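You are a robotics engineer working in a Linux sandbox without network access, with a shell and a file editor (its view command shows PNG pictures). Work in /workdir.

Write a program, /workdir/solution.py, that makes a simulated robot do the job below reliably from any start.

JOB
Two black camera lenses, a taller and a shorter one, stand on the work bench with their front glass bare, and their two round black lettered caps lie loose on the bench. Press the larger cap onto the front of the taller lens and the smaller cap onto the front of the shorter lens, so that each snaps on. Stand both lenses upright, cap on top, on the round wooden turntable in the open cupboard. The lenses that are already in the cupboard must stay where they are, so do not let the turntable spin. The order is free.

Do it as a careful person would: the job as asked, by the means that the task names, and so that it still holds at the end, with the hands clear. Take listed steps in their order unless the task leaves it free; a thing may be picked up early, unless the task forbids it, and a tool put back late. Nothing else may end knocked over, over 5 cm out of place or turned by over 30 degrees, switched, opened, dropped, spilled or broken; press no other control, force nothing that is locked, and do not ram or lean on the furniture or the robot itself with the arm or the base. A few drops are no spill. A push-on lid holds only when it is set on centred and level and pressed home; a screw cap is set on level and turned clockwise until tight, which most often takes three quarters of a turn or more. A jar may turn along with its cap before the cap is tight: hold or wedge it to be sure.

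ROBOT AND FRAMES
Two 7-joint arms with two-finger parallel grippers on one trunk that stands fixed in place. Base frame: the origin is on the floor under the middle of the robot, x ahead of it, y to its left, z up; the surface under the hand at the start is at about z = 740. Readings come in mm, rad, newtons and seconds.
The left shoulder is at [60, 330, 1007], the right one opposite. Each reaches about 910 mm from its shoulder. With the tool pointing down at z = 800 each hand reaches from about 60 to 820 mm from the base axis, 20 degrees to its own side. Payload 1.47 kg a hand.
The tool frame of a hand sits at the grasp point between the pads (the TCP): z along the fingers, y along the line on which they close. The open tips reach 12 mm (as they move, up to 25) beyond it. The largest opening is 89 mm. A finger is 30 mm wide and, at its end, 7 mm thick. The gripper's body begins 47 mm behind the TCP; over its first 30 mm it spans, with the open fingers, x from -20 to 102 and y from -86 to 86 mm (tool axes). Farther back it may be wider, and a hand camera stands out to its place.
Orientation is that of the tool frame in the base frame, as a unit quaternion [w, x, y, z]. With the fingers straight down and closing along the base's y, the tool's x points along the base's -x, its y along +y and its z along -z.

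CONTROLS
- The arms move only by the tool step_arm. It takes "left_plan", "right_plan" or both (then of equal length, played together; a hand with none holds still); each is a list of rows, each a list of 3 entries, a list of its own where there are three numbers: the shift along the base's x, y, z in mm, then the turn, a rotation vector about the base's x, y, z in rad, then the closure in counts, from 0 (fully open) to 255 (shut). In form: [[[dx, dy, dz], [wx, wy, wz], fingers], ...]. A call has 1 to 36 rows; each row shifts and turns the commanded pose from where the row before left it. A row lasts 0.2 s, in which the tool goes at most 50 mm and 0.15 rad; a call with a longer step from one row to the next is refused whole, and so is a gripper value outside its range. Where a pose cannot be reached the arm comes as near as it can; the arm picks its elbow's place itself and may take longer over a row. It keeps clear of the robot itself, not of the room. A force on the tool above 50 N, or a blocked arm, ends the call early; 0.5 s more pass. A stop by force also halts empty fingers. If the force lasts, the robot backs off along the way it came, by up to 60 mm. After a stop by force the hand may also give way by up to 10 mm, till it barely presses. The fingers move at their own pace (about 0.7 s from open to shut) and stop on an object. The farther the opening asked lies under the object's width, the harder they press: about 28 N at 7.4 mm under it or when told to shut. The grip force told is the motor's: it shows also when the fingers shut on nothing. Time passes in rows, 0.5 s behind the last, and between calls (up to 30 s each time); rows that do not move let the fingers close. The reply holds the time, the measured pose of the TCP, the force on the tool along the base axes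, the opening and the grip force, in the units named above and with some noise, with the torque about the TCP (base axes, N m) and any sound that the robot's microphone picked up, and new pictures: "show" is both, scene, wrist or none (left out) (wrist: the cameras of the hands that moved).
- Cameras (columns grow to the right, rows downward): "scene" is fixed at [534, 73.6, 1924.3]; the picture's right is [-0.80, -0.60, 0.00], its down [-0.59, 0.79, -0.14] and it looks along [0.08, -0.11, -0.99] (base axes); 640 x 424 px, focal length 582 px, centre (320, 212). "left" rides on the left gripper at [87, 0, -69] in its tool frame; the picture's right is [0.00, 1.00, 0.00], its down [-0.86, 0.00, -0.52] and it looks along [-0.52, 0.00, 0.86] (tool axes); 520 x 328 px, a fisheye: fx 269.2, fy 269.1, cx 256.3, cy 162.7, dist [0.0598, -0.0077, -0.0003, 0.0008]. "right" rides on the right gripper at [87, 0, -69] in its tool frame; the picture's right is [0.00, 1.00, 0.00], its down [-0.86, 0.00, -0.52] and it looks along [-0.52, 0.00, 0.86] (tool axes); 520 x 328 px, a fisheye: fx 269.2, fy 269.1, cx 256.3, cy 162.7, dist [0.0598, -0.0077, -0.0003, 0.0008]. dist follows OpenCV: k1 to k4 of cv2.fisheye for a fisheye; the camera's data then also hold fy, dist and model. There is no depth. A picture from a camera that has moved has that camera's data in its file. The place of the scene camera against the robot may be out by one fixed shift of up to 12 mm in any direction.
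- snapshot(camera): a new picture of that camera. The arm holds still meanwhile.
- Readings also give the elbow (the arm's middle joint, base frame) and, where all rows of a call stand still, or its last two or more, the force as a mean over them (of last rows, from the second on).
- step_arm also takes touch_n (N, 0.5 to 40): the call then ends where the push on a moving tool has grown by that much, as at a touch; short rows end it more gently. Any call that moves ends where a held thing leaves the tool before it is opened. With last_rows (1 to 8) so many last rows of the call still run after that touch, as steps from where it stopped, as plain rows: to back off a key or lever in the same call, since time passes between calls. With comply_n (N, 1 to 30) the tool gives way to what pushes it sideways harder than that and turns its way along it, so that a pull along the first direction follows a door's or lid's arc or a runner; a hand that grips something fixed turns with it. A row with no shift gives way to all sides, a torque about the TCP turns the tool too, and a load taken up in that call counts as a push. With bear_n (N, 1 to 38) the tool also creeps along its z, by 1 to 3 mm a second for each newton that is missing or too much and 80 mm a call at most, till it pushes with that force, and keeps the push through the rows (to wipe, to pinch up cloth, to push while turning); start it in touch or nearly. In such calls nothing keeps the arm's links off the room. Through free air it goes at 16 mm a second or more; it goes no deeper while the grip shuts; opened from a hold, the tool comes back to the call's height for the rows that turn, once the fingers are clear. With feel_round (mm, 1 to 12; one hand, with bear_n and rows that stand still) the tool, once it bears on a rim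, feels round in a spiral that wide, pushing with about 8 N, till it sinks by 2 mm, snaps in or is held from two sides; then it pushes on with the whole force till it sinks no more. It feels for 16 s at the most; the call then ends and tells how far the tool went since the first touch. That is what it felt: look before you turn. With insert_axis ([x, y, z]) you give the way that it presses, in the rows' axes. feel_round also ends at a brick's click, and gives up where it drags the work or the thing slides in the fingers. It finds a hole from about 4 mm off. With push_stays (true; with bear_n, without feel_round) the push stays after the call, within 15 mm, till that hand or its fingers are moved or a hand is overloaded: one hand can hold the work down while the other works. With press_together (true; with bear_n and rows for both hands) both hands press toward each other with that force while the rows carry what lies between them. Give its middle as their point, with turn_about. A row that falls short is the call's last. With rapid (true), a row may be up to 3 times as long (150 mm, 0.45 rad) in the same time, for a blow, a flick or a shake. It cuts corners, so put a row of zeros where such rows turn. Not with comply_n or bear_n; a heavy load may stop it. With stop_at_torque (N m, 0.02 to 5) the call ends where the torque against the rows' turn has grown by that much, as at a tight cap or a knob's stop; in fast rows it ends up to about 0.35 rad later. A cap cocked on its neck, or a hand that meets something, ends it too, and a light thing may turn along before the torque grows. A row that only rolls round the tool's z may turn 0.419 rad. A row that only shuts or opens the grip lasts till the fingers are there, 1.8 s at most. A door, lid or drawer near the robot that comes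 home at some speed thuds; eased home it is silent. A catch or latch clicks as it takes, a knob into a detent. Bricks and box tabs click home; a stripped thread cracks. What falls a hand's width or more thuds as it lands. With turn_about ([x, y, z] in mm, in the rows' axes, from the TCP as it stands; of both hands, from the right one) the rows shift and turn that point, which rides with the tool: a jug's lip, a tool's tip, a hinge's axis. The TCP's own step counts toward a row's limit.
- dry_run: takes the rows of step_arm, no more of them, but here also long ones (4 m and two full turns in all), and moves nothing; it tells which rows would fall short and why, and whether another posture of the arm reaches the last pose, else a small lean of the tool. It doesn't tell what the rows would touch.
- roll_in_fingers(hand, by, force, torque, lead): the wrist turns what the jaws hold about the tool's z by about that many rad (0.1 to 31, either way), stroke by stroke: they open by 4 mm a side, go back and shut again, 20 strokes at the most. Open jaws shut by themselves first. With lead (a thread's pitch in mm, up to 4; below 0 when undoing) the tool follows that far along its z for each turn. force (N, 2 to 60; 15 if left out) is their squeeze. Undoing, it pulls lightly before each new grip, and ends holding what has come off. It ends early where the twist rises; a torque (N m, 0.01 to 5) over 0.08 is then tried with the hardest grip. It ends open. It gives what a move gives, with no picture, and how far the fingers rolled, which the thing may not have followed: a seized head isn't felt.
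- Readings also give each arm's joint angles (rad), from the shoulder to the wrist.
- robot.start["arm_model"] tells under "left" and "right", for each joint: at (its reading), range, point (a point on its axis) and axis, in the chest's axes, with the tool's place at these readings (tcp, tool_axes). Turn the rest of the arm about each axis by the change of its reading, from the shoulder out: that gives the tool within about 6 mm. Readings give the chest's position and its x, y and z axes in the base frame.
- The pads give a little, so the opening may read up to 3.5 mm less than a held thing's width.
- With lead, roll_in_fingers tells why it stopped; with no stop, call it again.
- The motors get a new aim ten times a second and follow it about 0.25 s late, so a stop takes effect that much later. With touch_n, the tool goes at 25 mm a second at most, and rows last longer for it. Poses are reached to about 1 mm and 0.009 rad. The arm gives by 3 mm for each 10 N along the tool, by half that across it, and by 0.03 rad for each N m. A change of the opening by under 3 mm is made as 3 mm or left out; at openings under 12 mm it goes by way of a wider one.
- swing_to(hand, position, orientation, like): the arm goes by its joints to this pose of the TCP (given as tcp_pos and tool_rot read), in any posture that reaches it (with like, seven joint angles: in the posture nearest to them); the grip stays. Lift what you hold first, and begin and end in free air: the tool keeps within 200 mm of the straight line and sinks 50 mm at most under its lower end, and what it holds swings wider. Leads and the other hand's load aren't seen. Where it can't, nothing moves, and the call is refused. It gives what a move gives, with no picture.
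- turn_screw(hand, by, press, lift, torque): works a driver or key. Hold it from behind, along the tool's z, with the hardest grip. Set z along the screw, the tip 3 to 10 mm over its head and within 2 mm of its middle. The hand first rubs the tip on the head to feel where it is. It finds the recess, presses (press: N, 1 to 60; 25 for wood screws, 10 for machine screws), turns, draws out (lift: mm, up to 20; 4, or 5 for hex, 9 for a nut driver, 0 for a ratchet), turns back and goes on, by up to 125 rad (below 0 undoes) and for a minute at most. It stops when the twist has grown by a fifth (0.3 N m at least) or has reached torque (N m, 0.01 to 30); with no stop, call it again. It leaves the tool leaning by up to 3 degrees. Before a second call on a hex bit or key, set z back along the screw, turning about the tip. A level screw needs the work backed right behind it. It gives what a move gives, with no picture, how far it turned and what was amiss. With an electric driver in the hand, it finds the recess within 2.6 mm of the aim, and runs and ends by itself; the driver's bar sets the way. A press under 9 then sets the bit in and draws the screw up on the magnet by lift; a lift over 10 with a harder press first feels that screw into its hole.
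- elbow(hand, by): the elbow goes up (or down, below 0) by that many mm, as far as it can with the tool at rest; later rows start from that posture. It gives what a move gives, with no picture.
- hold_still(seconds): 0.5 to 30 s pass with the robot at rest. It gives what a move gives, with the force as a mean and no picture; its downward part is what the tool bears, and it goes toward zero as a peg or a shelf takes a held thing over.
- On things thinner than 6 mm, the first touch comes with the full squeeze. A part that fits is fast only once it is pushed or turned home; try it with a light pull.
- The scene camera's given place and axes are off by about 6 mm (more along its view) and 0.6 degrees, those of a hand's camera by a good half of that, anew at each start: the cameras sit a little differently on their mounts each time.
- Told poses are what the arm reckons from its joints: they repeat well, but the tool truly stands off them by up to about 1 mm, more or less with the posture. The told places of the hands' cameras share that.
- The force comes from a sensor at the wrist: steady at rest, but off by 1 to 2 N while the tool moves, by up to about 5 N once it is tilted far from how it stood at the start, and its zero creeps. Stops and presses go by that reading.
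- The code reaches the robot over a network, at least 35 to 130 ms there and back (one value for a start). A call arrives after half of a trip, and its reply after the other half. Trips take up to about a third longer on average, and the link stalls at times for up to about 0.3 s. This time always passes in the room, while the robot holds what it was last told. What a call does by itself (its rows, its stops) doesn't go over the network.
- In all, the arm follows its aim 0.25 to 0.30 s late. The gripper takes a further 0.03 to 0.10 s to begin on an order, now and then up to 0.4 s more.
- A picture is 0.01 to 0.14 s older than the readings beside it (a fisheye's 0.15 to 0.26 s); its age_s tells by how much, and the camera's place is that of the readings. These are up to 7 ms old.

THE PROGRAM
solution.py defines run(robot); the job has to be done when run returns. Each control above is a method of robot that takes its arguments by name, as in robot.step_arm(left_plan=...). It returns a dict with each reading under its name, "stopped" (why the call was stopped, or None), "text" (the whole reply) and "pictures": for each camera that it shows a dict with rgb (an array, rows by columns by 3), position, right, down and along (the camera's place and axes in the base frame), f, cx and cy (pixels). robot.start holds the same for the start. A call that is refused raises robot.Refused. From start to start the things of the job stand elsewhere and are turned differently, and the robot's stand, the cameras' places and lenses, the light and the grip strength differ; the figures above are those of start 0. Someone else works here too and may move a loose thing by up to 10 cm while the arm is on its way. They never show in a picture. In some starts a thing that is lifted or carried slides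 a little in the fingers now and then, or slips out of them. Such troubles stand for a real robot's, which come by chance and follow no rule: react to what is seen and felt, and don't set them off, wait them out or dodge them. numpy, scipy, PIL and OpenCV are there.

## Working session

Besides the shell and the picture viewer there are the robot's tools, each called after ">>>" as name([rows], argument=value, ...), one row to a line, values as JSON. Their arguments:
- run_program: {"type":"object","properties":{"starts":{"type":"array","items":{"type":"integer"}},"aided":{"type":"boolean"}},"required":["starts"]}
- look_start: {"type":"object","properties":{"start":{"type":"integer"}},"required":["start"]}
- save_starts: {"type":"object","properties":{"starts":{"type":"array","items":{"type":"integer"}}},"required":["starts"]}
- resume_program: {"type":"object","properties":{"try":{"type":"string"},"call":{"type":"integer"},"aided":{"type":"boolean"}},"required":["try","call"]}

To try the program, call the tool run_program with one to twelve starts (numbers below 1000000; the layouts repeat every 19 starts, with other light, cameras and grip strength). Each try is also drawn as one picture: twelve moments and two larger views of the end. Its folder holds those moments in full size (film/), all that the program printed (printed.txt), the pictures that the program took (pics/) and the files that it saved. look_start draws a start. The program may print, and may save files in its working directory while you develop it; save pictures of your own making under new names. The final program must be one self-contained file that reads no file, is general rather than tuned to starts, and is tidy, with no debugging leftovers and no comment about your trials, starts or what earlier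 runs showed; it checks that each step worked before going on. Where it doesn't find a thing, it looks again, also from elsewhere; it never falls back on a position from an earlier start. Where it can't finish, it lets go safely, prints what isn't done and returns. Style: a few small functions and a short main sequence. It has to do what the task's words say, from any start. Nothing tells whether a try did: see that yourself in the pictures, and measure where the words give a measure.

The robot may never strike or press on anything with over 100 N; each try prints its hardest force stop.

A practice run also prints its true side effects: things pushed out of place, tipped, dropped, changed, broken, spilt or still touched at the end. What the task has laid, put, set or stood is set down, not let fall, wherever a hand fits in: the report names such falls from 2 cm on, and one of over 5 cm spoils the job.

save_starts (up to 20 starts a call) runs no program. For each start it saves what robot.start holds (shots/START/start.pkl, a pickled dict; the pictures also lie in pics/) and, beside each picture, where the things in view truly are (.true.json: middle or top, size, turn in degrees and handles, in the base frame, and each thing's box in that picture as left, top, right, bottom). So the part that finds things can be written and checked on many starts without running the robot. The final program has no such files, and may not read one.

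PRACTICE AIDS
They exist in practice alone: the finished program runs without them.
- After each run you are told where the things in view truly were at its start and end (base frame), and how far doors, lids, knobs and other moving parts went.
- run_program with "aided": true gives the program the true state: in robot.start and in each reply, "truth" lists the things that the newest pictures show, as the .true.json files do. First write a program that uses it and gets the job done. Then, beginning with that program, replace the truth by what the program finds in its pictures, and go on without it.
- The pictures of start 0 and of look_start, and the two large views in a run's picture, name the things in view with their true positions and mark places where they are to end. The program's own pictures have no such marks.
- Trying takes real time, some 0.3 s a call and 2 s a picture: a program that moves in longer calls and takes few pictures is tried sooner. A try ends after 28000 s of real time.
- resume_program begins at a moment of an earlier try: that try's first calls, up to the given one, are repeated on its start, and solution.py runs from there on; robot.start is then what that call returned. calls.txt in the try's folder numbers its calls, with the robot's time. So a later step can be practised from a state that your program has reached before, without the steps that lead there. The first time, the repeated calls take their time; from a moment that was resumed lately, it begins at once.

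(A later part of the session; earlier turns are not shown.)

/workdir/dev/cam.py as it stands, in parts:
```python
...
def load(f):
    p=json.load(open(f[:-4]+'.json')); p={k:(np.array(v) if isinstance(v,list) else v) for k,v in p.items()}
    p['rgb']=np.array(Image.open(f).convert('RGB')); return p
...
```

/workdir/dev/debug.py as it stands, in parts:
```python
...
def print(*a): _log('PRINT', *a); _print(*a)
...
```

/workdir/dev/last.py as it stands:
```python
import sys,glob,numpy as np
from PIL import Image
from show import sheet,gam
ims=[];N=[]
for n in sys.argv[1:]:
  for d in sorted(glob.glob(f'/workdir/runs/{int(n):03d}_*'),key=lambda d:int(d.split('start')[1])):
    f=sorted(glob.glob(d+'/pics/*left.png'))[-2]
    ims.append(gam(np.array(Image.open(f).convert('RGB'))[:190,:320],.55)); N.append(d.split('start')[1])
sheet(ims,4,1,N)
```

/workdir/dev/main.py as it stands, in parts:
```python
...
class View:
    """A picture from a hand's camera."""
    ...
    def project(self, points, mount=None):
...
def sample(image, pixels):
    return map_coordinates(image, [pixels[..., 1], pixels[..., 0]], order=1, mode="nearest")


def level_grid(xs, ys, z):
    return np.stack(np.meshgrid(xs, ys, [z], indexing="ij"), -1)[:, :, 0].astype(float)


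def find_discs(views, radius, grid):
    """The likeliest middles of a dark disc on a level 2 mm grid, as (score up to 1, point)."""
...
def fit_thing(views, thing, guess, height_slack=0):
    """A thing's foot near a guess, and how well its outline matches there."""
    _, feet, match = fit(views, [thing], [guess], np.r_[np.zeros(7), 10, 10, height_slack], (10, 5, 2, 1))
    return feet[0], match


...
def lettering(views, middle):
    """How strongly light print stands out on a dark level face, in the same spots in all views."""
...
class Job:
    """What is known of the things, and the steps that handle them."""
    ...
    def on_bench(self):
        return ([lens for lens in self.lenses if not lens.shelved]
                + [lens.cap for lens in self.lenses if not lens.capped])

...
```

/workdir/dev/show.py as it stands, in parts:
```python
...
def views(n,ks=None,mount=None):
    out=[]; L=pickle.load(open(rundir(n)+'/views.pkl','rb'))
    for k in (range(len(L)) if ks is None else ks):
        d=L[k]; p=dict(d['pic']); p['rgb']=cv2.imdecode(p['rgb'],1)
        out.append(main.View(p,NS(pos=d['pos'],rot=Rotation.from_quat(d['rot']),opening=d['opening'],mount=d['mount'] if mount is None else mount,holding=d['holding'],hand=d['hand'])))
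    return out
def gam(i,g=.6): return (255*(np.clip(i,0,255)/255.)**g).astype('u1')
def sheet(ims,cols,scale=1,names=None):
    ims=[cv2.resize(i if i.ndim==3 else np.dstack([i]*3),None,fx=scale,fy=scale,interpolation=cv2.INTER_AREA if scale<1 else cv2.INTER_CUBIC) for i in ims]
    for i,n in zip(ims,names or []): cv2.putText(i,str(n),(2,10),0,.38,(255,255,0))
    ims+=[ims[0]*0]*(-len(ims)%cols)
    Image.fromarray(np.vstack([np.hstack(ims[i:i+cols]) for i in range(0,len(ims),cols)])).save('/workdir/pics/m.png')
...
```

>>> run_program(starts=[19012,20913,22814,24715,26616,28517,30418,38000,57003,76006,95009,114011])

```text
start 19012: the program ran to its end; ended at 258 s after 155 calls; force stops 0; side effects: none; picture: runs/023_start19012/film.png
truly, at the start (base frame, mm): ultra-wide lens middle [530.0, -70.0, 771.0], turned -90.0 degrees; wide-angle lens middle [530.0, 70.0, 792.0], turned -90.0 degrees; turntable platter top [991.0, -49.0, 983.0], turned -90.0 degrees; cupboard wing latch middle [540.0, -395.0, 1172.0], turned to 90.0 degrees (shut 0.0, open 90.0); right cupboard door middle [646.0, -305.0, 990.0], turned to 128.0 degrees (shut 0.0, open 128.0)
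truly, at the end (base frame, mm): ultra-wide lens middle [874.0, -63.0, 1014.0], turned -75.0 degrees; wide-angle lens middle [910.0, 33.0, 1035.0], turned -80.0 degrees; cupboard wing latch middle [540.0, -395.0, 1172.0], turned to 90.0 degrees (shut 0.0, open 90.0); left cupboard door middle [773.0, 339.0, 990.0], turned to 0.0 degrees (shut 0.0, open 125.0); clear uv filter middle [545.0, 395.0, 743.0], turned -80.0 degrees; right cupboard door middle [646.0, -305.0, 990.0], turned to 128.0 degrees (shut 0.0, open 128.0)
truly, parts that move: cupboard wing latch turns from 0 (shut) to 90 (open) degrees: 90 at the start, 90 to 90 on the way, 90 at the end; right cupboard door turns from 0 (shut) to 128 (open) degrees: 128 at the start, 128 to 128 on the way, 128 at the end; wide-angle lens focus ring turns from 0 (shut) to 120 (open) degrees: 0 at the start, 0 to 0 on the way, 0 at the end; ultra-wide lens focus ring turns from 0 (shut) to 120 (open) degrees: 0 at the start, 0 to 0 on the way, 0 at the end; left cupboard door turns from 0 (shut) to 125 (open) degrees: 0 at the start, 0 to 0 on the way, 0 at the end; ultra-wide lens aperture ring turns from 0 (shut) to 51 (open) degrees: 0 at the start, 0 to 0 on the way, 0 at the end; reportage lens focus ring turns from 0 (shut) to 120 (open) degrees: 0 at the start, 0 to 0 on the way, 0 at the end; reportage lens focus switch slides from 0 (shut) to 5 (open) mm: 0 at the start, 0 to 0 on the way, 0 at the end

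start 20913: the program ran to its end; ended at 282 s after 163 calls; force stops 0; side effects: none; picture: runs/023_start20913/film.png
truly, at the start (base frame, mm): ultra-wide lens middle [530.0, -20.0, 771.0], turned -90.0 degrees; wide-angle lens middle [530.0, 120.0, 792.0], turned -90.0 degrees; turntable platter top [991.0, 1.0, 983.0], turned -90.0 degrees; cupboard wing latch middle [540.0, -345.0, 1172.0], turned to 90.0 degrees (shut 0.0, open 90.0); wide-angle lens focus ring middle [530.0, 120.0, 804.0], turned to 0.0 degrees (shut 0.0, open 120.0)
truly, at the end (base frame, mm): ultra-wide lens middle [883.0, -14.0, 1014.0], turned -75.0 degrees; wide-angle lens middle [920.0, 83.0, 1035.0], turned -81.0 degrees; cupboard wing latch middle [540.0, -345.0, 1172.0], turned to 90.0 degrees (shut 0.0, open 90.0); left cupboard door middle [773.0, 389.0, 990.0], turned to 0.0 degrees (shut 0.0, open 125.0); right cupboard door middle [646.0, -255.0, 990.0], turned to 128.0 degrees (shut 0.0, open 128.0); clear uv filter middle [545.0, 445.0, 743.0], turned -80.0 degrees
truly, parts that move: cupboard wing latch turns from 0 (shut) to 90 (open) degrees: 90 at the start, 90 to 90 on the way, 90 at the end; wide-angle lens focus ring turns from 0 (shut) to 120 (open) degrees: 0 at the start, 0 to 0 on the way, 0 at the end; right cupboard door turns from 0 (shut) to 128 (open) degrees: 128 at the start, 128 to 128 on the way, 128 at the end; ultra-wide lens focus ring turns from 0 (shut) to 120 (open) degrees: 0 at the start, 0 to 0 on the way, 0 at the end; ultra-wide lens aperture ring turns from 0 (shut) to 51 (open) degrees: 0 at the start, 0 to 0 on the way, 0 at the end; left cupboard door turns from 0 (shut) to 125 (open) degrees: 0 at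 the start, 0 to 0 on the way, 0 at the end; reportage lens focus ring turns from 0 (shut) to 120 (open) degrees: 0 at the start, 0 to 0 on the way, 0 at the end; reportage lens focus switch slides from 0 (shut) to 5 (open) mm: 0 at the start, 0 to 0 on the way, 0 at the end

start 22814: the program ran to its end; ended at 319 s after 187 calls; force stops 0; side effects: none; picture: runs/023_start22814/film.png
truly, at the start (base frame, mm): ultra-wide lens middle [530.0, -70.0, 771.0], turned -90.0 degrees; wide-angle lens middle [530.0, 70.0, 792.0], turned -90.0 degrees; turntable platter top [991.0, -49.0, 983.0], turned -90.0 degrees; cupboard wing latch middle [540.0, -395.0, 1172.0], turned to 90.0 degrees (shut 0.0, open 90.0); right cupboard door middle [646.0, -305.0, 990.0], turned to 128.0 degrees (shut 0.0, open 128.0); wide-angle lens focus ring middle [530.0, 70.0, 804.0], turned to 0.0 degrees (shut 0.0, open 120.0)
truly, at the end (base frame, mm): ultra-wide lens middle [873.0, -63.0, 1014.0], turned -75.0 degrees; wide-angle lens middle [911.0, 32.0, 1035.0], turned -81.0 degrees; cupboard wing latch middle [540.0, -395.0, 1172.0], turned to 90.0 degrees (shut 0.0, open 90.0); left cupboard door middle [773.0, 339.0, 990.0], turned to 0.0 degrees (shut 0.0, open 125.0); clear uv filter middle [545.0, 395.0, 743.0], turned -80.0 degrees; right cupboard door middle [646.0, -305.0, 990.0], turned to 128.0 degrees (shut 0.0, open 128.0)
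truly, parts that move: cupboard wing latch turns from 0 (shut) to 90 (open) degrees: 90 at the start, 90 to 90 on the way, 90 at the end; right cupboard door turns from 0 (shut) to 128 (open) degrees: 128 at the start, 128 to 128 on the way, 128 at the end; wide-angle lens focus ring turns from 0 (shut) to 120 (open) degrees: 0 at the start, 0 to 0 on the way, 0 at the end; ultra-wide lens focus ring turns from 0 (shut) to 120 (open) degrees: 0 at the start, 0 to 0 on the way, 0 at the end; left cupboard door turns from 0 (shut) to 125 (open) degrees: 0 at the start, 0 to 0 on the way, 0 at the end; ultra-wide lens aperture ring turns from 0 (shut) to 51 (open) degrees: 0 at the start, 0 to 0 on the way, 0 at the end; reportage lens focus ring turns from 0 (shut) to 120 (open) degrees: 0 at the start, 0 to 0 on the way, 0 at the end; reportage lens focus switch slides from 0 (shut) to 5 (open) mm: 0 at the start, 0 to 0 on the way, 0 at the end

start 24715: the program ran to its end; ended at 263 s after 154 calls; force stops 0; side effects: none; picture: runs/023_start24715/film.png
truly, at the start (base frame, mm): ultra-wide lens middle [530.0, -20.0, 771.0], turned -90.0 degrees; wide-angle lens middle [496.0, 123.0, 792.0], turned -82.0 degrees; turntable platter top [991.0, 1.0, 983.0], turned -90.0 degrees; cupboard wing latch middle [540.0, -345.0, 1172.0], turned to 90.0 degrees (shut 0.0, open 90.0); right cupboard door middle [646.0, -255.0, 990.0], turned to 128.0 degrees (shut 0.0, open 128.0)
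truly, at the end (base frame, mm): ultra-wide lens middle [886.0, -16.0, 1014.0], turned -76.0 degrees; wide-angle lens middle [921.0, 82.0, 1035.0], turned -73.0 degrees; cupboard wing latch middle [540.0, -345.0, 1172.0], turned to 90.0 degrees (shut 0.0, open 90.0); left cupboard door middle [773.0, 389.0, 990.0], turned to 0.0 degrees (shut 0.0, open 125.0); right cupboard door middle [646.0, -255.0, 990.0], turned to 128.0 degrees (shut 0.0, open 128.0); clear uv filter middle [545.0, 445.0, 743.0], turned -80.0 degrees
truly, parts that move: cupboard wing latch turns from 0 (shut) to 90 (open) degrees: 90 at the start, 90 to 90 on the way, 90 at the end; right cupboard door turns from 0 (shut) to 128 (open) degrees: 128 at the start, 128 to 128 on the way, 128 at the end; wide-angle lens focus ring turns from 0 (shut) to 120 (open) degrees: 0 at the start, 0 to 0 on the way, 0 at the end; ultra-wide lens focus ring turns from 0 (shut) to 120 (open) degrees: 0 at the start, 0 to 0 on the way, 0 at the end; left cupboard door turns from 0 (shut) to 125 (open) degrees: 0 at the start, 0 to 0 on the way, 0 at the end; reportage lens focus ring turns from 0 (shut) to 120 (open) degrees: 0 at the start, 0 to 0 on the way, 0 at the end; leather bag lid turns from 0 (shut) to 130 (open) degrees: -0 at the start, -0 to -0 on the way, -0 at the end; reportage lens focus switch slides from 0 (shut) to 5 (open) mm: 0 at the start, 0 to 0 on the way, 0 at the end

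start 26616: the program ran to its end; ended at 289 s after 163 calls; force stops 0; side effects: none; picture: runs/023_start26616/film.png
truly, at the start (base frame, mm): ultra-wide lens middle [530.0, 30.0, 771.0], turned -90.0 degrees; wide-angle lens middle [530.0, 170.0, 792.0], turned -90.0 degrees; turntable platter top [991.0, 51.0, 983.0], turned -90.0 degrees; cupboard wing latch middle [540.0, -295.0, 1172.0], turned to 90.0 degrees (shut 0.0, open 90.0); wide-angle lens focus ring middle [530.0, 170.0, 804.0], turned to 0.0 degrees (shut 0.0, open 120.0)
truly, at the end (base frame, mm): ultra-wide lens middle [883.0, 35.0, 1014.0], turned -77.0 degrees; wide-angle lens middle [920.0, 131.0, 1035.0], turned -84.0 degrees; cupboard wing latch middle [540.0, -295.0, 1172.0], turned to 90.0 degrees (shut 0.0, open 90.0); right cupboard door middle [646.0, -205.0, 990.0], turned to 128.0 degrees (shut 0.0, open 128.0); left cupboard door middle [773.0, 439.0, 990.0], turned to 0.0 degrees (shut 0.0, open 125.0)
truly, parts that move: cupboard wing latch turns from 0 (shut) to 90 (open) degrees: 90 at the start, 90 to 90 on the way, 90 at the end; wide-angle lens focus ring turns from 0 (shut) to 120 (open) degrees: 0 at the start, 0 to 0 on the way, 0 at the end; right cupboard door turns from 0 (shut) to 128 (open) degrees: 128 at the start, 128 to 128 on the way, 128 at the end; ultra-wide lens focus ring turns from 0 (shut) to 120 (open) degrees: 0 at the start, 0 to 0 on the way, 0 at the end; ultra-wide lens aperture ring turns from 0 (shut) to 51 (open) degrees: 0 at the start, 0 to 0 on the way, 0 at the end; left cupboard door turns from 0 (shut) to 125 (open) degrees: 0 at the start, 0 to 0 on the way, 0 at the end; reportage lens focus ring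 turns from 0 (shut) to 120 (open) degrees: 0 at the start, 0 to 0 on the way, 0 at the end; portrait lens focus ring turns from 0 (shut) to 120 (open) degrees: 0 at the start, 0 to 0 on the way, 0 at the end

start 28517: the program ran to its end; ended at 274 s after 157 calls; force stops 0; side effects: none; picture: runs/023_start28517/film.png
truly, at the start (base frame, mm): ultra-wide lens middle [530.0, -70.0, 771.0], turned -90.0 degrees; wide-angle lens middle [530.0, 70.0, 792.0], turned -90.0 degrees; turntable platter top [991.0, -49.0, 983.0], turned -90.0 degrees; cupboard wing latch middle [540.0, -395.0, 1172.0], turned to 90.0 degrees (shut 0.0, open 90.0); right cupboard door middle [646.0, -305.0, 990.0], turned to 128.0 degrees (shut 0.0, open 128.0)
truly, at the end (base frame, mm): ultra-wide lens middle [873.0, -63.0, 1014.0], turned -75.0 degrees; wide-angle lens middle [912.0, 31.0, 1035.0], turned -81.0 degrees; cupboard wing latch middle [540.0, -395.0, 1172.0], turned to 90.0 degrees (shut 0.0, open 90.0); left cupboard door middle [773.0, 339.0, 990.0], turned to 0.0 degrees (shut 0.0, open 125.0); clear uv filter middle [545.0, 395.0, 743.0], turned -80.0 degrees; right cupboard door middle [646.0, -305.0, 990.0], turned to 128.0 degrees (shut 0.0, open 128.0)
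truly, parts that move: cupboard wing latch turns from 0 (shut) to 90 (open) degrees: 90 at the start, 90 to 90 on the way, 90 at the end; right cupboard door turns from 0 (shut) to 128 (open) degrees: 128 at the start, 128 to 128 on the way, 128 at the end; wide-angle lens focus ring turns from 0 (shut) to 120 (open) degrees: 0 at the start, 0 to 0.1 on the way, 0.1 at the end; ultra-wide lens focus ring turns from 0 (shut) to 120 (open) degrees: 0 at the start, 0 to 0 on the way, 0 at the end; left cupboard door turns from 0 (shut) to 125 (open) degrees: 0 at the start, 0 to 0 on the way, 0 at the end; ultra-wide lens aperture ring turns from 0 (shut) to 51 (open) degrees: 0 at the start, 0 to 0 on the way, 0 at the end; reportage lens focus ring turns from 0 (shut) to 120 (open) degrees: 0 at the start, 0 to 0 on the way, 0 at the end; reportage lens focus switch slides from 0 (shut) to 5 (open) mm: 0 at the start, 0 to 0 on the way, 0 at the end

start 30418: the program ran to its end; ended at 271 s after 166 calls; force stops 0; side effects: none; picture: runs/023_start30418/film.png
truly, at the start (base frame, mm): ultra-wide lens middle [530.0, 30.0, 771.0], turned -90.0 degrees; wide-angle lens middle [461.0, 177.0, 792.0], turned -134.0 degrees; turntable platter top [991.0, 51.0, 983.0], turned -90.0 degrees; cupboard wing latch middle [540.0, -295.0, 1172.0], turned to 90.0 degrees (shut 0.0, open 90.0); right cupboard door middle [646.0, -205.0, 990.0], turned to 128.0 degrees (shut 0.0, open 128.0)
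truly, at the end (base frame, mm): ultra-wide lens middle [881.0, 34.0, 1014.0], turned -76.0 degrees; wide-angle lens middle [917.0, 131.0, 1035.0], turned -128.0 degrees; cupboard wing latch middle [540.0, -295.0, 1172.0], turned to 90.0 degrees (shut 0.0, open 90.0); right cupboard door middle [646.0, -205.0, 990.0], turned to 128.0 degrees (shut 0.0, open 128.0); left cupboard door middle [773.0, 439.0, 990.0], turned to 0.0 degrees (shut 0.0, open 125.0)
truly, parts that move: cupboard wing latch turns from 0 (shut) to 90 (open) degrees: 90 at the start, 90 to 90 on the way, 90 at the end; right cupboard door turns from 0 (shut) to 128 (open) degrees: 128 at the start, 128 to 128 on the way, 128 at the end; wide-angle lens focus ring turns from 0 (shut) to 120 (open) degrees: 0 at the start, 0 to 0.1 on the way, 0.1 at the end; ultra-wide lens focus ring turns from 0 (shut) to 120 (open) degrees: 0 at the start, 0 to 0 on the way, 0 at the end; ultra-wide lens aperture ring turns from 0 (shut) to 51 (open) degrees: 0 at the start, 0 to 0 on the way, 0 at the end; left cupboard door turns from 0 (shut) to 125 (open) degrees: 0 at the start, 0 to 0 on the way, 0 at the end; reportage lens focus ring turns from 0 (shut) to 120 (open) degrees: 0 at the start, 0 to 0 on the way, 0 at the end; portrait lens focus ring turns from 0 (shut) to 120 (open) degrees: 0 at the start, 0 to 0 on the way, 0 at the end

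start 38000: the program ran to its end; ended at 263 s after 155 calls; force stops 0; side effects: none; picture: runs/023_start38000/film.png
truly, at the start (base frame, mm): ultra-wide lens middle [530.0, -20.0, 771.0], turned -90.0 degrees; wide-angle lens middle [619.0, 135.0, 792.0], turned -96.0 degrees; turntable platter top [991.0, 1.0, 983.0], turned -90.0 degrees; cupboard wing latch middle [540.0, -345.0, 1172.0], turned to 90.0 degrees (shut 0.0, open 90.0); right cupboard door middle [646.0, -255.0, 990.0], turned to 128.0 degrees (shut 0.0, open 128.0); ultra-wide lens focus ring middle [530.0, -20.0, 787.0], turned to 0.0 degrees (shut 0.0, open 120.0)
truly, at the end (base frame, mm): ultra-wide lens middle [883.0, -16.0, 1014.0], turned -77.0 degrees; wide-angle lens middle [921.0, 80.0, 1035.0], turned -93.0 degrees; cupboard wing latch middle [540.0, -345.0, 1172.0], turned to 90.0 degrees (shut 0.0, open 90.0); left cupboard door middle [773.0, 389.0, 990.0], turned to 0.0 degrees (shut 0.0, open 125.0); right cupboard door middle [646.0, -255.0, 990.0], turned to 128.0 degrees (shut 0.0, open 128.0); clear uv filter middle [545.0, 445.0, 743.0], turned -80.0 degrees
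truly, parts that move: cupboard wing latch turns from 0 (shut) to 90 (open) degrees: 90 at the start, 90 to 90 on the way, 90 at the end; right cupboard door turns from 0 (shut) to 128 (open) degrees: 128 at the start, 128 to 128 on the way, 128 at the end; ultra-wide lens focus ring turns from 0 (shut) to 120 (open) degrees: 0 at the start, 0 to 0 on the way, 0 at the end; wide-angle lens focus ring turns from 0 (shut) to 120 (open) degrees: 0 at the start, 0 to 0 on the way, 0 at the end; left cupboard door turns from 0 (shut) to 125 (open) degrees: 0 at the start, 0 to 0 on the way, 0 at the end; reportage lens focus ring turns from 0 (shut) to 120 (open) degrees: 0 at the start, 0 to 0 on the way, 0 at the end; reportage lens focus switch slides from 0 (shut) to 5 (open) mm: 0 at the start, 0 to 0 on the way, 0 at the end; portrait lens focus ring turns from 0 (shut) to 120 (open) degrees: 0 at the start, 0 to 0 on the way, 0 at the end

start 57003: the program ran to its end; ended at 321 s after 190 calls; force stops 0; side effects: none; picture: runs/023_start57003/film.png
truly, at the start (base frame, mm): ultra-wide lens middle [530.0, -20.0, 771.0], turned -90.0 degrees; wide-angle lens middle [530.0, 120.0, 792.0], turned -90.0 degrees; turntable platter top [991.0, 1.0, 983.0], turned -90.0 degrees; cupboard wing latch middle [540.0, -345.0, 1172.0], turned to 90.0 degrees (shut 0.0, open 90.0); right cupboard door middle [646.0, -255.0, 990.0], turned to 128.0 degrees (shut 0.0, open 128.0)
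truly, at the end (base frame, mm): ultra-wide lens middle [884.0, -16.0, 1014.0], turned -76.0 degrees; wide-angle lens middle [919.0, 81.0, 1035.0], turned -80.0 degrees; cupboard wing latch middle [540.0, -345.0, 1172.0], turned to 90.0 degrees (shut 0.0, open 90.0); left cupboard door middle [773.0, 389.0, 990.0], turned to 0.0 degrees (shut 0.0, open 125.0); right cupboard door middle [646.0, -255.0, 990.0], turned to 128.0 degrees (shut 0.0, open 128.0); clear uv filter middle [545.0, 445.0, 743.0], turned -80.0 degrees
truly, parts that move: cupboard wing latch turns from 0 (shut) to 90 (open) degrees: 90 at the start, 90 to 90 on the way, 90 at the end; right cupboard door turns from 0 (shut) to 128 (open) degrees: 128 at the start, 128 to 128 on the way, 128 at the end; wide-angle lens focus ring turns from 0 (shut) to 120 (open) degrees: 0 at the start, 0 to 0.7 on the way, 0.7 at the end; ultra-wide lens focus ring turns from 0 (shut) to 120 (open) degrees: 0 at the start, 0 to 0 on the way, 0 at the end; left cupboard door turns from 0 (shut) to 125 (open) degrees: 0 at the start, 0 to 0 on the way, 0 at the end; reportage lens focus ring turns from 0 (shut) to 120 (open) degrees: 0 at the start, 0 to 0 on the way, 0 at the end; leather bag lid turns from 0 (shut) to 130 (open) degrees: -0 at the start, -0 to -0 on the way, -0 at the end; reportage lens focus switch slides from 0 (shut) to 5 (open) mm: 0 at the start, 0 to 0 on the way, 0 at the end

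start 76006: the program ran to its end; ended at 277 s after 167 calls; force stops 0; side effects: none; picture: runs/023_start76006/film.png
truly, at the start (base frame, mm): ultra-wide lens middle [530.0, -20.0, 771.0], turned -90.0 degrees; wide-angle lens middle [467.0, 125.0, 792.0], turned -167.0 degrees; turntable platter top [991.0, 1.0, 983.0], turned -90.0 degrees; cupboard wing latch middle [540.0, -345.0, 1172.0], turned to 90.0 degrees (shut 0.0, open 90.0); right cupboard door middle [646.0, -255.0, 990.0], turned to 128.0 degrees (shut 0.0, open 128.0)
truly, at the end (base frame, mm): ultra-wide lens middle [883.0, -15.0, 1014.0], turned -76.0 degrees; wide-angle lens middle [919.0, 81.0, 1035.0], turned -157.0 degrees; cupboard wing latch middle [540.0, -345.0, 1172.0], turned to 90.0 degrees (shut 0.0, open 90.0); left cupboard door middle [773.0, 389.0, 990.0], turned to 0.0 degrees (shut 0.0, open 125.0); right cupboard door middle [646.0, -255.0, 990.0], turned to 128.0 degrees (shut 0.0, open 128.0); clear uv filter middle [545.0, 445.0, 743.0], turned -80.0 degrees
truly, parts that move: cupboard wing latch turns from 0 (shut) to 90 (open) degrees: 90 at the start, 90 to 90 on the way, 90 at the end; right cupboard door turns from 0 (shut) to 128 (open) degrees: 128 at the start, 128 to 128 on the way, 128 at the end; wide-angle lens focus ring turns from 0 (shut) to 120 (open) degrees: 0 at the start, 0 to 0 on the way, 0 at the end; ultra-wide lens focus ring turns from 0 (shut) to 120 (open) degrees: 0 at the start, 0 to 0 on the way, 0 at the end; ultra-wide lens aperture ring turns from 0 (shut) to 51 (open) degrees: 0 at the start, 0 to 0 on the way, 0 at the end; left cupboard door turns from 0 (shut) to 125 (open) degrees: 0 at the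 start, 0 to 0 on the way, 0 at the end; reportage lens focus ring turns from 0 (shut) to 120 (open) degrees: 0 at the start, 0 to 0 on the way, 0 at the end; reportage lens focus switch slides from 0 (shut) to 5 (open) mm: 0 at the start, 0 to 0 on the way, 0 at the end

start 95009: the program ran to its end; ended at 282 s after 169 calls; force stops 0; side effects: none; picture: runs/023_start95009/film.png
truly, at the start (base frame, mm): ultra-wide lens middle [530.0, -20.0, 771.0], turned -90.0 degrees; wide-angle lens middle [530.0, 120.0, 792.0], turned -90.0 degrees; turntable platter top [991.0, 1.0, 983.0], turned -90.0 degrees; cupboard wing latch middle [540.0, -345.0, 1172.0], turned to 90.0 degrees (shut 0.0, open 90.0); right cupboard door middle [646.0, -255.0, 990.0], turned to 128.0 degrees (shut 0.0, open 128.0)
truly, at the end (base frame, mm): ultra-wide lens middle [884.0, -16.0, 1014.0], turned -77.0 degrees; wide-angle lens middle [919.0, 81.0, 1035.0], turned -82.0 degrees; cupboard wing latch middle [540.0, -345.0, 1172.0], turned to 90.0 degrees (shut 0.0, open 90.0); left cupboard door middle [773.0, 389.0, 990.0], turned to 0.0 degrees (shut 0.0, open 125.0); right cupboard door middle [646.0, -255.0, 990.0], turned to 128.0 degrees (shut 0.0, open 128.0); clear uv filter middle [545.0, 445.0, 743.0], turned -80.0 degrees
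truly, parts that move: cupboard wing latch turns from 0 (shut) to 90 (open) degrees: 90 at the start, 90 to 90 on the way, 90 at the end; right cupboard door turns from 0 (shut) to 128 (open) degrees: 128 at the start, 128 to 128 on the way, 128 at the end; wide-angle lens focus ring turns from 0 (shut) to 120 (open) degrees: 0 at the start, 0 to 0 on the way, 0 at the end; ultra-wide lens focus ring turns from 0 (shut) to 120 (open) degrees: 0 at the start, 0 to 0 on the way, 0 at the end; ultra-wide lens aperture ring turns from 0 (shut) to 51 (open) degrees: 0 at the start, 0 to 0 on the way, 0 at the end; left cupboard door turns from 0 (shut) to 125 (open) degrees: 0 at the start, 0 to 0 on the way, 0 at the end; reportage lens focus ring turns from 0 (shut) to 120 (open) degrees: 0 at the start, 0 to 0 on the way, 0 at the end; portrait lens focus ring turns from 0 (shut) to 120 (open) degrees: 0 at the start, 0 to 0 on the way, 0 at the end

start 114011: the program ran to its end; ended at 330 s after 189 calls; force stops 0; side effects: none; picture: runs/023_start114011/film.png
truly, at the start (base frame, mm): ultra-wide lens middle [530.0, -20.0, 771.0], turned -90.0 degrees; wide-angle lens middle [530.0, 120.0, 792.0], turned -90.0 degrees; turntable platter top [991.0, 1.0, 983.0], turned -90.0 degrees; cupboard wing latch middle [540.0, -345.0, 1172.0], turned to 90.0 degrees (shut 0.0, open 90.0)
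truly, at the end (base frame, mm): ultra-wide lens middle [883.0, -14.0, 1014.0], turned -70.0 degrees; wide-angle lens middle [921.0, 82.0, 1035.0], turned -82.0 degrees; left cupboard door middle [773.0, 389.0, 990.0], turned to 0.0 degrees (shut 0.0, open 125.0); right cupboard door middle [646.0, -255.0, 990.0], turned to 128.0 degrees (shut 0.0, open 128.0); clear uv filter middle [545.0, 445.0, 743.0], turned -80.0 degrees
truly, parts that move: cupboard wing latch turns from 0 (shut) to 90 (open) degrees: 90 at the start, 90 to 90 on the way, 90 at the end; right cupboard door turns from 0 (shut) to 128 (open) degrees: 128 at the start, 128 to 128 on the way, 128 at the end; wide-angle lens focus ring turns from 0 (shut) to 120 (open) degrees: 0 at the start, 0 to 0 on the way, 0 at the end; ultra-wide lens focus ring turns from 0 (shut) to 120 (open) degrees: 0 at the start, 0 to 0.7 on the way, 0.7 at the end; left cupboard door turns from 0 (shut) to 125 (open) degrees: 0 at the start, 0 to 0 on the way, 0 at the end; portrait lens focus ring turns from 0 (shut) to 120 (open) degrees: 0 at the start, 0 to 0 on the way, 0 at the end; reportage lens focus switch slides from 0 (shut) to 5 (open) mm: 0 at the start, 0 to 0 on the way, 0 at the end; reportage lens focus ring turns from 0 (shut) to 120 (open) degrees: 0 at the start, 0 to 0 on the way, 0 at the end
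```

```bash
cd /workdir; cat runs/023*/printed.txt | sort | uniq -c; cmp solution.py dev/main.py && echo clean; grep -n "open(\|pickle\|truth\|import" solution.py; python3 dev/last.py 23; for d in runs/023*; do echo -n "${d##*start}:$(grep -c snapshot $d/calls.txt) "; done; echo; for r in 022_start10459 023_start95009; do grep snapshot runs/$r/calls.txt | cut -d' ' -f1 | paste -s -d' '; done; ls runs/023_start95009/pics | head -4
```

```text
clean
5:from dataclasses import dataclass
7:import cv2
8:import numpy as np
9:from scipy.ndimage import map_coordinates
10:from scipy.optimize import least_squares
11:from scipy.spatial.transform import Rotation
114011:44 19012:34 20913:35 22814:44 24715:34 26616:35 28517:34 30418:35 38000:34 57003:44 76006:35 95009:40 
5 7 10 12 14 16 18 20 24 26 28 31 39 61 63 65 68 76 100 102 106 108 110 113 119 126 128 133 135 137 140 146 153 155
5 7 10 12 14 16 18 20 22 24 26 30 32 34 36 38 40 43 51 73 75 77 80 88 112 114 118 120 122 125 131 138 140 145 147 149 152 158 165 167
000_left.json
000_left.png
000_right.json
000_right.png
```

View /workdir/pics/m.png

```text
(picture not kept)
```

```bash
cd /workdir && cmp solution.py dev/main_v9.py && echo unchanged; cat > /tmp/t2.py <<'EOF'
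import sys; sys.path.insert(0,'/workdir/dev')
import main,glob,json,pickle,numpy as np
from PIL import Image
from types import SimpleNamespace as NS
from scipy.spatial.transform import Rotation
from show import sheet,gam
F=[f for f in sorted(glob.glob('/workdir/runs/023_start95009/pics/*left.png')) if '/000_' not in f]
ref=pickle.load(open('/workdir/runs/017_start28/views.pkl','rb'))[2]
A0=np.array([ref['pic'][k] for k in ('right','down','along')]); R0=Rotation.from_quat(ref['rot']).as_matrix()
def view(f):
    p=json.load(open(f[:-3]+'json')); p['rgb']=np.array(Image.open(f).convert('RGB'))
    T=np.array([p[k] for k in ('right','down','along')]).T@A0
    return main.View(p,NS(pos=p['position']+T@(ref['pos']-ref['pic']['position']),rot=Rotation.from_matrix(T@R0),opening=89,mount=np.zeros(7)))
print(list(json.load(open(F[2][:-3]+'json'))))
j=main.Job(NS(start=pickle.load(open('/workdir/shots/9/start.pkl','rb')),Refused=KeyError))
for ks in ((2,3,4),(5,6,7)):
    V=[view(F[k]) for k in ks]; print(ks)
    for t in j.on_bench():
        g=main.level_grid(np.arange(220,800,2),np.arange(-420,560,2),740+t.height-1)
        print(' ',t.name,*['%.2f@%d,%d m%.2f L%.1f |'%(s,p[0],p[1],main.fit_thing(V,t,np.r_[p[:2],740])[1],main.lettering(V,p)) for s,p in main.find_discs(V,t.radius,g)[:2]])
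sheet([gam(view(F[k]).picture['rgb']) for k in (2,3,4)],3,.8)
EOF
python3 /tmp/t2.py
```

```text
unchanged
['position', 'right', 'down', 'along', 'f', 'cx', 'cy', 'fy', 'dist', 'model', 'age_s']
(2, 3, 4)
  taller lens 0.82@524,124 m1.00 L2.5 | 0.31@530,2 m0.34 L4.7 |
  shorter lens 0.79@526,-16 m0.96 L3.3 | 0.45@644,410 m0.29 L1.3 |
  larger cap 0.83@660,460 m1.00 L1.5 | 0.79@316,84 m0.96 L0.0 |
  smaller cap 0.83@336,-96 m1.00 L15.7 | 0.56@320,82 m0.63 L0.0 |
(5, 6, 7)
  taller lens 0.79@526,124 m0.96 L2.5 | 0.32@514,-14 m0.27 L11.2 |
  shorter lens 0.79@526,-16 m0.90 L4.1 | 0.48@648,420 m0.39 L2.2 |
  larger cap 0.82@660,458 m1.00 L2.1 | 0.68@340,-94 m0.74 L40.5 |
  smaller cap 0.83@336,-96 m0.99 L40.5 | 0.58@660,458 m0.71 L2.1 |
```

```bash
cd /workdir && sed -i '/^print(list/,$d' /tmp/t2.py && cat >> /tmp/t2.py <<'EOF'
S=[[view(F[k]) for k in range(a,a+3)] for a in (2,5,8)]
P=main.level_grid(np.arange(-20,21,10),np.arange(-20,21,10),0)
print('first survey round with a clear view of a cap face; columns y = 320 .. -280')
for x in range(740,229,-30):
    print(x,''.join(next((str(i+1) for i,V in enumerate(S) if any(main.sample(v.free,v.project(P+[x,y,747])).min()>.9 for v in V)),'.') for y in range(320,-281,-15)))
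EOF
python3 /tmp/t2.py
```

```text
first survey round with a clear view of a cap face; columns y = 320 .. -280
740 11111111111111111111111111111111111112222
710 11111111111111111111111111111111111111112
680 11111111111111111111111111111111111111111
650 11111111111111111111111111111111111111111
620 11111111111111111111111111111111111111111
590 11111111111111111111111111111111111111111
560 11111111111111111111111111111111111111111
530 11111111111111111111111111111111111111111
500 ..111111111111111111111111111111111111111
470 ..111111111111111111111111111111111111111
440 22111111111111111111111111111111111111111
410 22111111111111111111111111111111111111111
380 31111111111111111111111111111111111111111
350 11111111111111111111111111111111111111111
320 11111111111111121111111111111111111111111
290 33111111111111122211111111111111111111111
260 33333331111111122222111111111111111111111
230 33333333332111222222211111131111111111111
```

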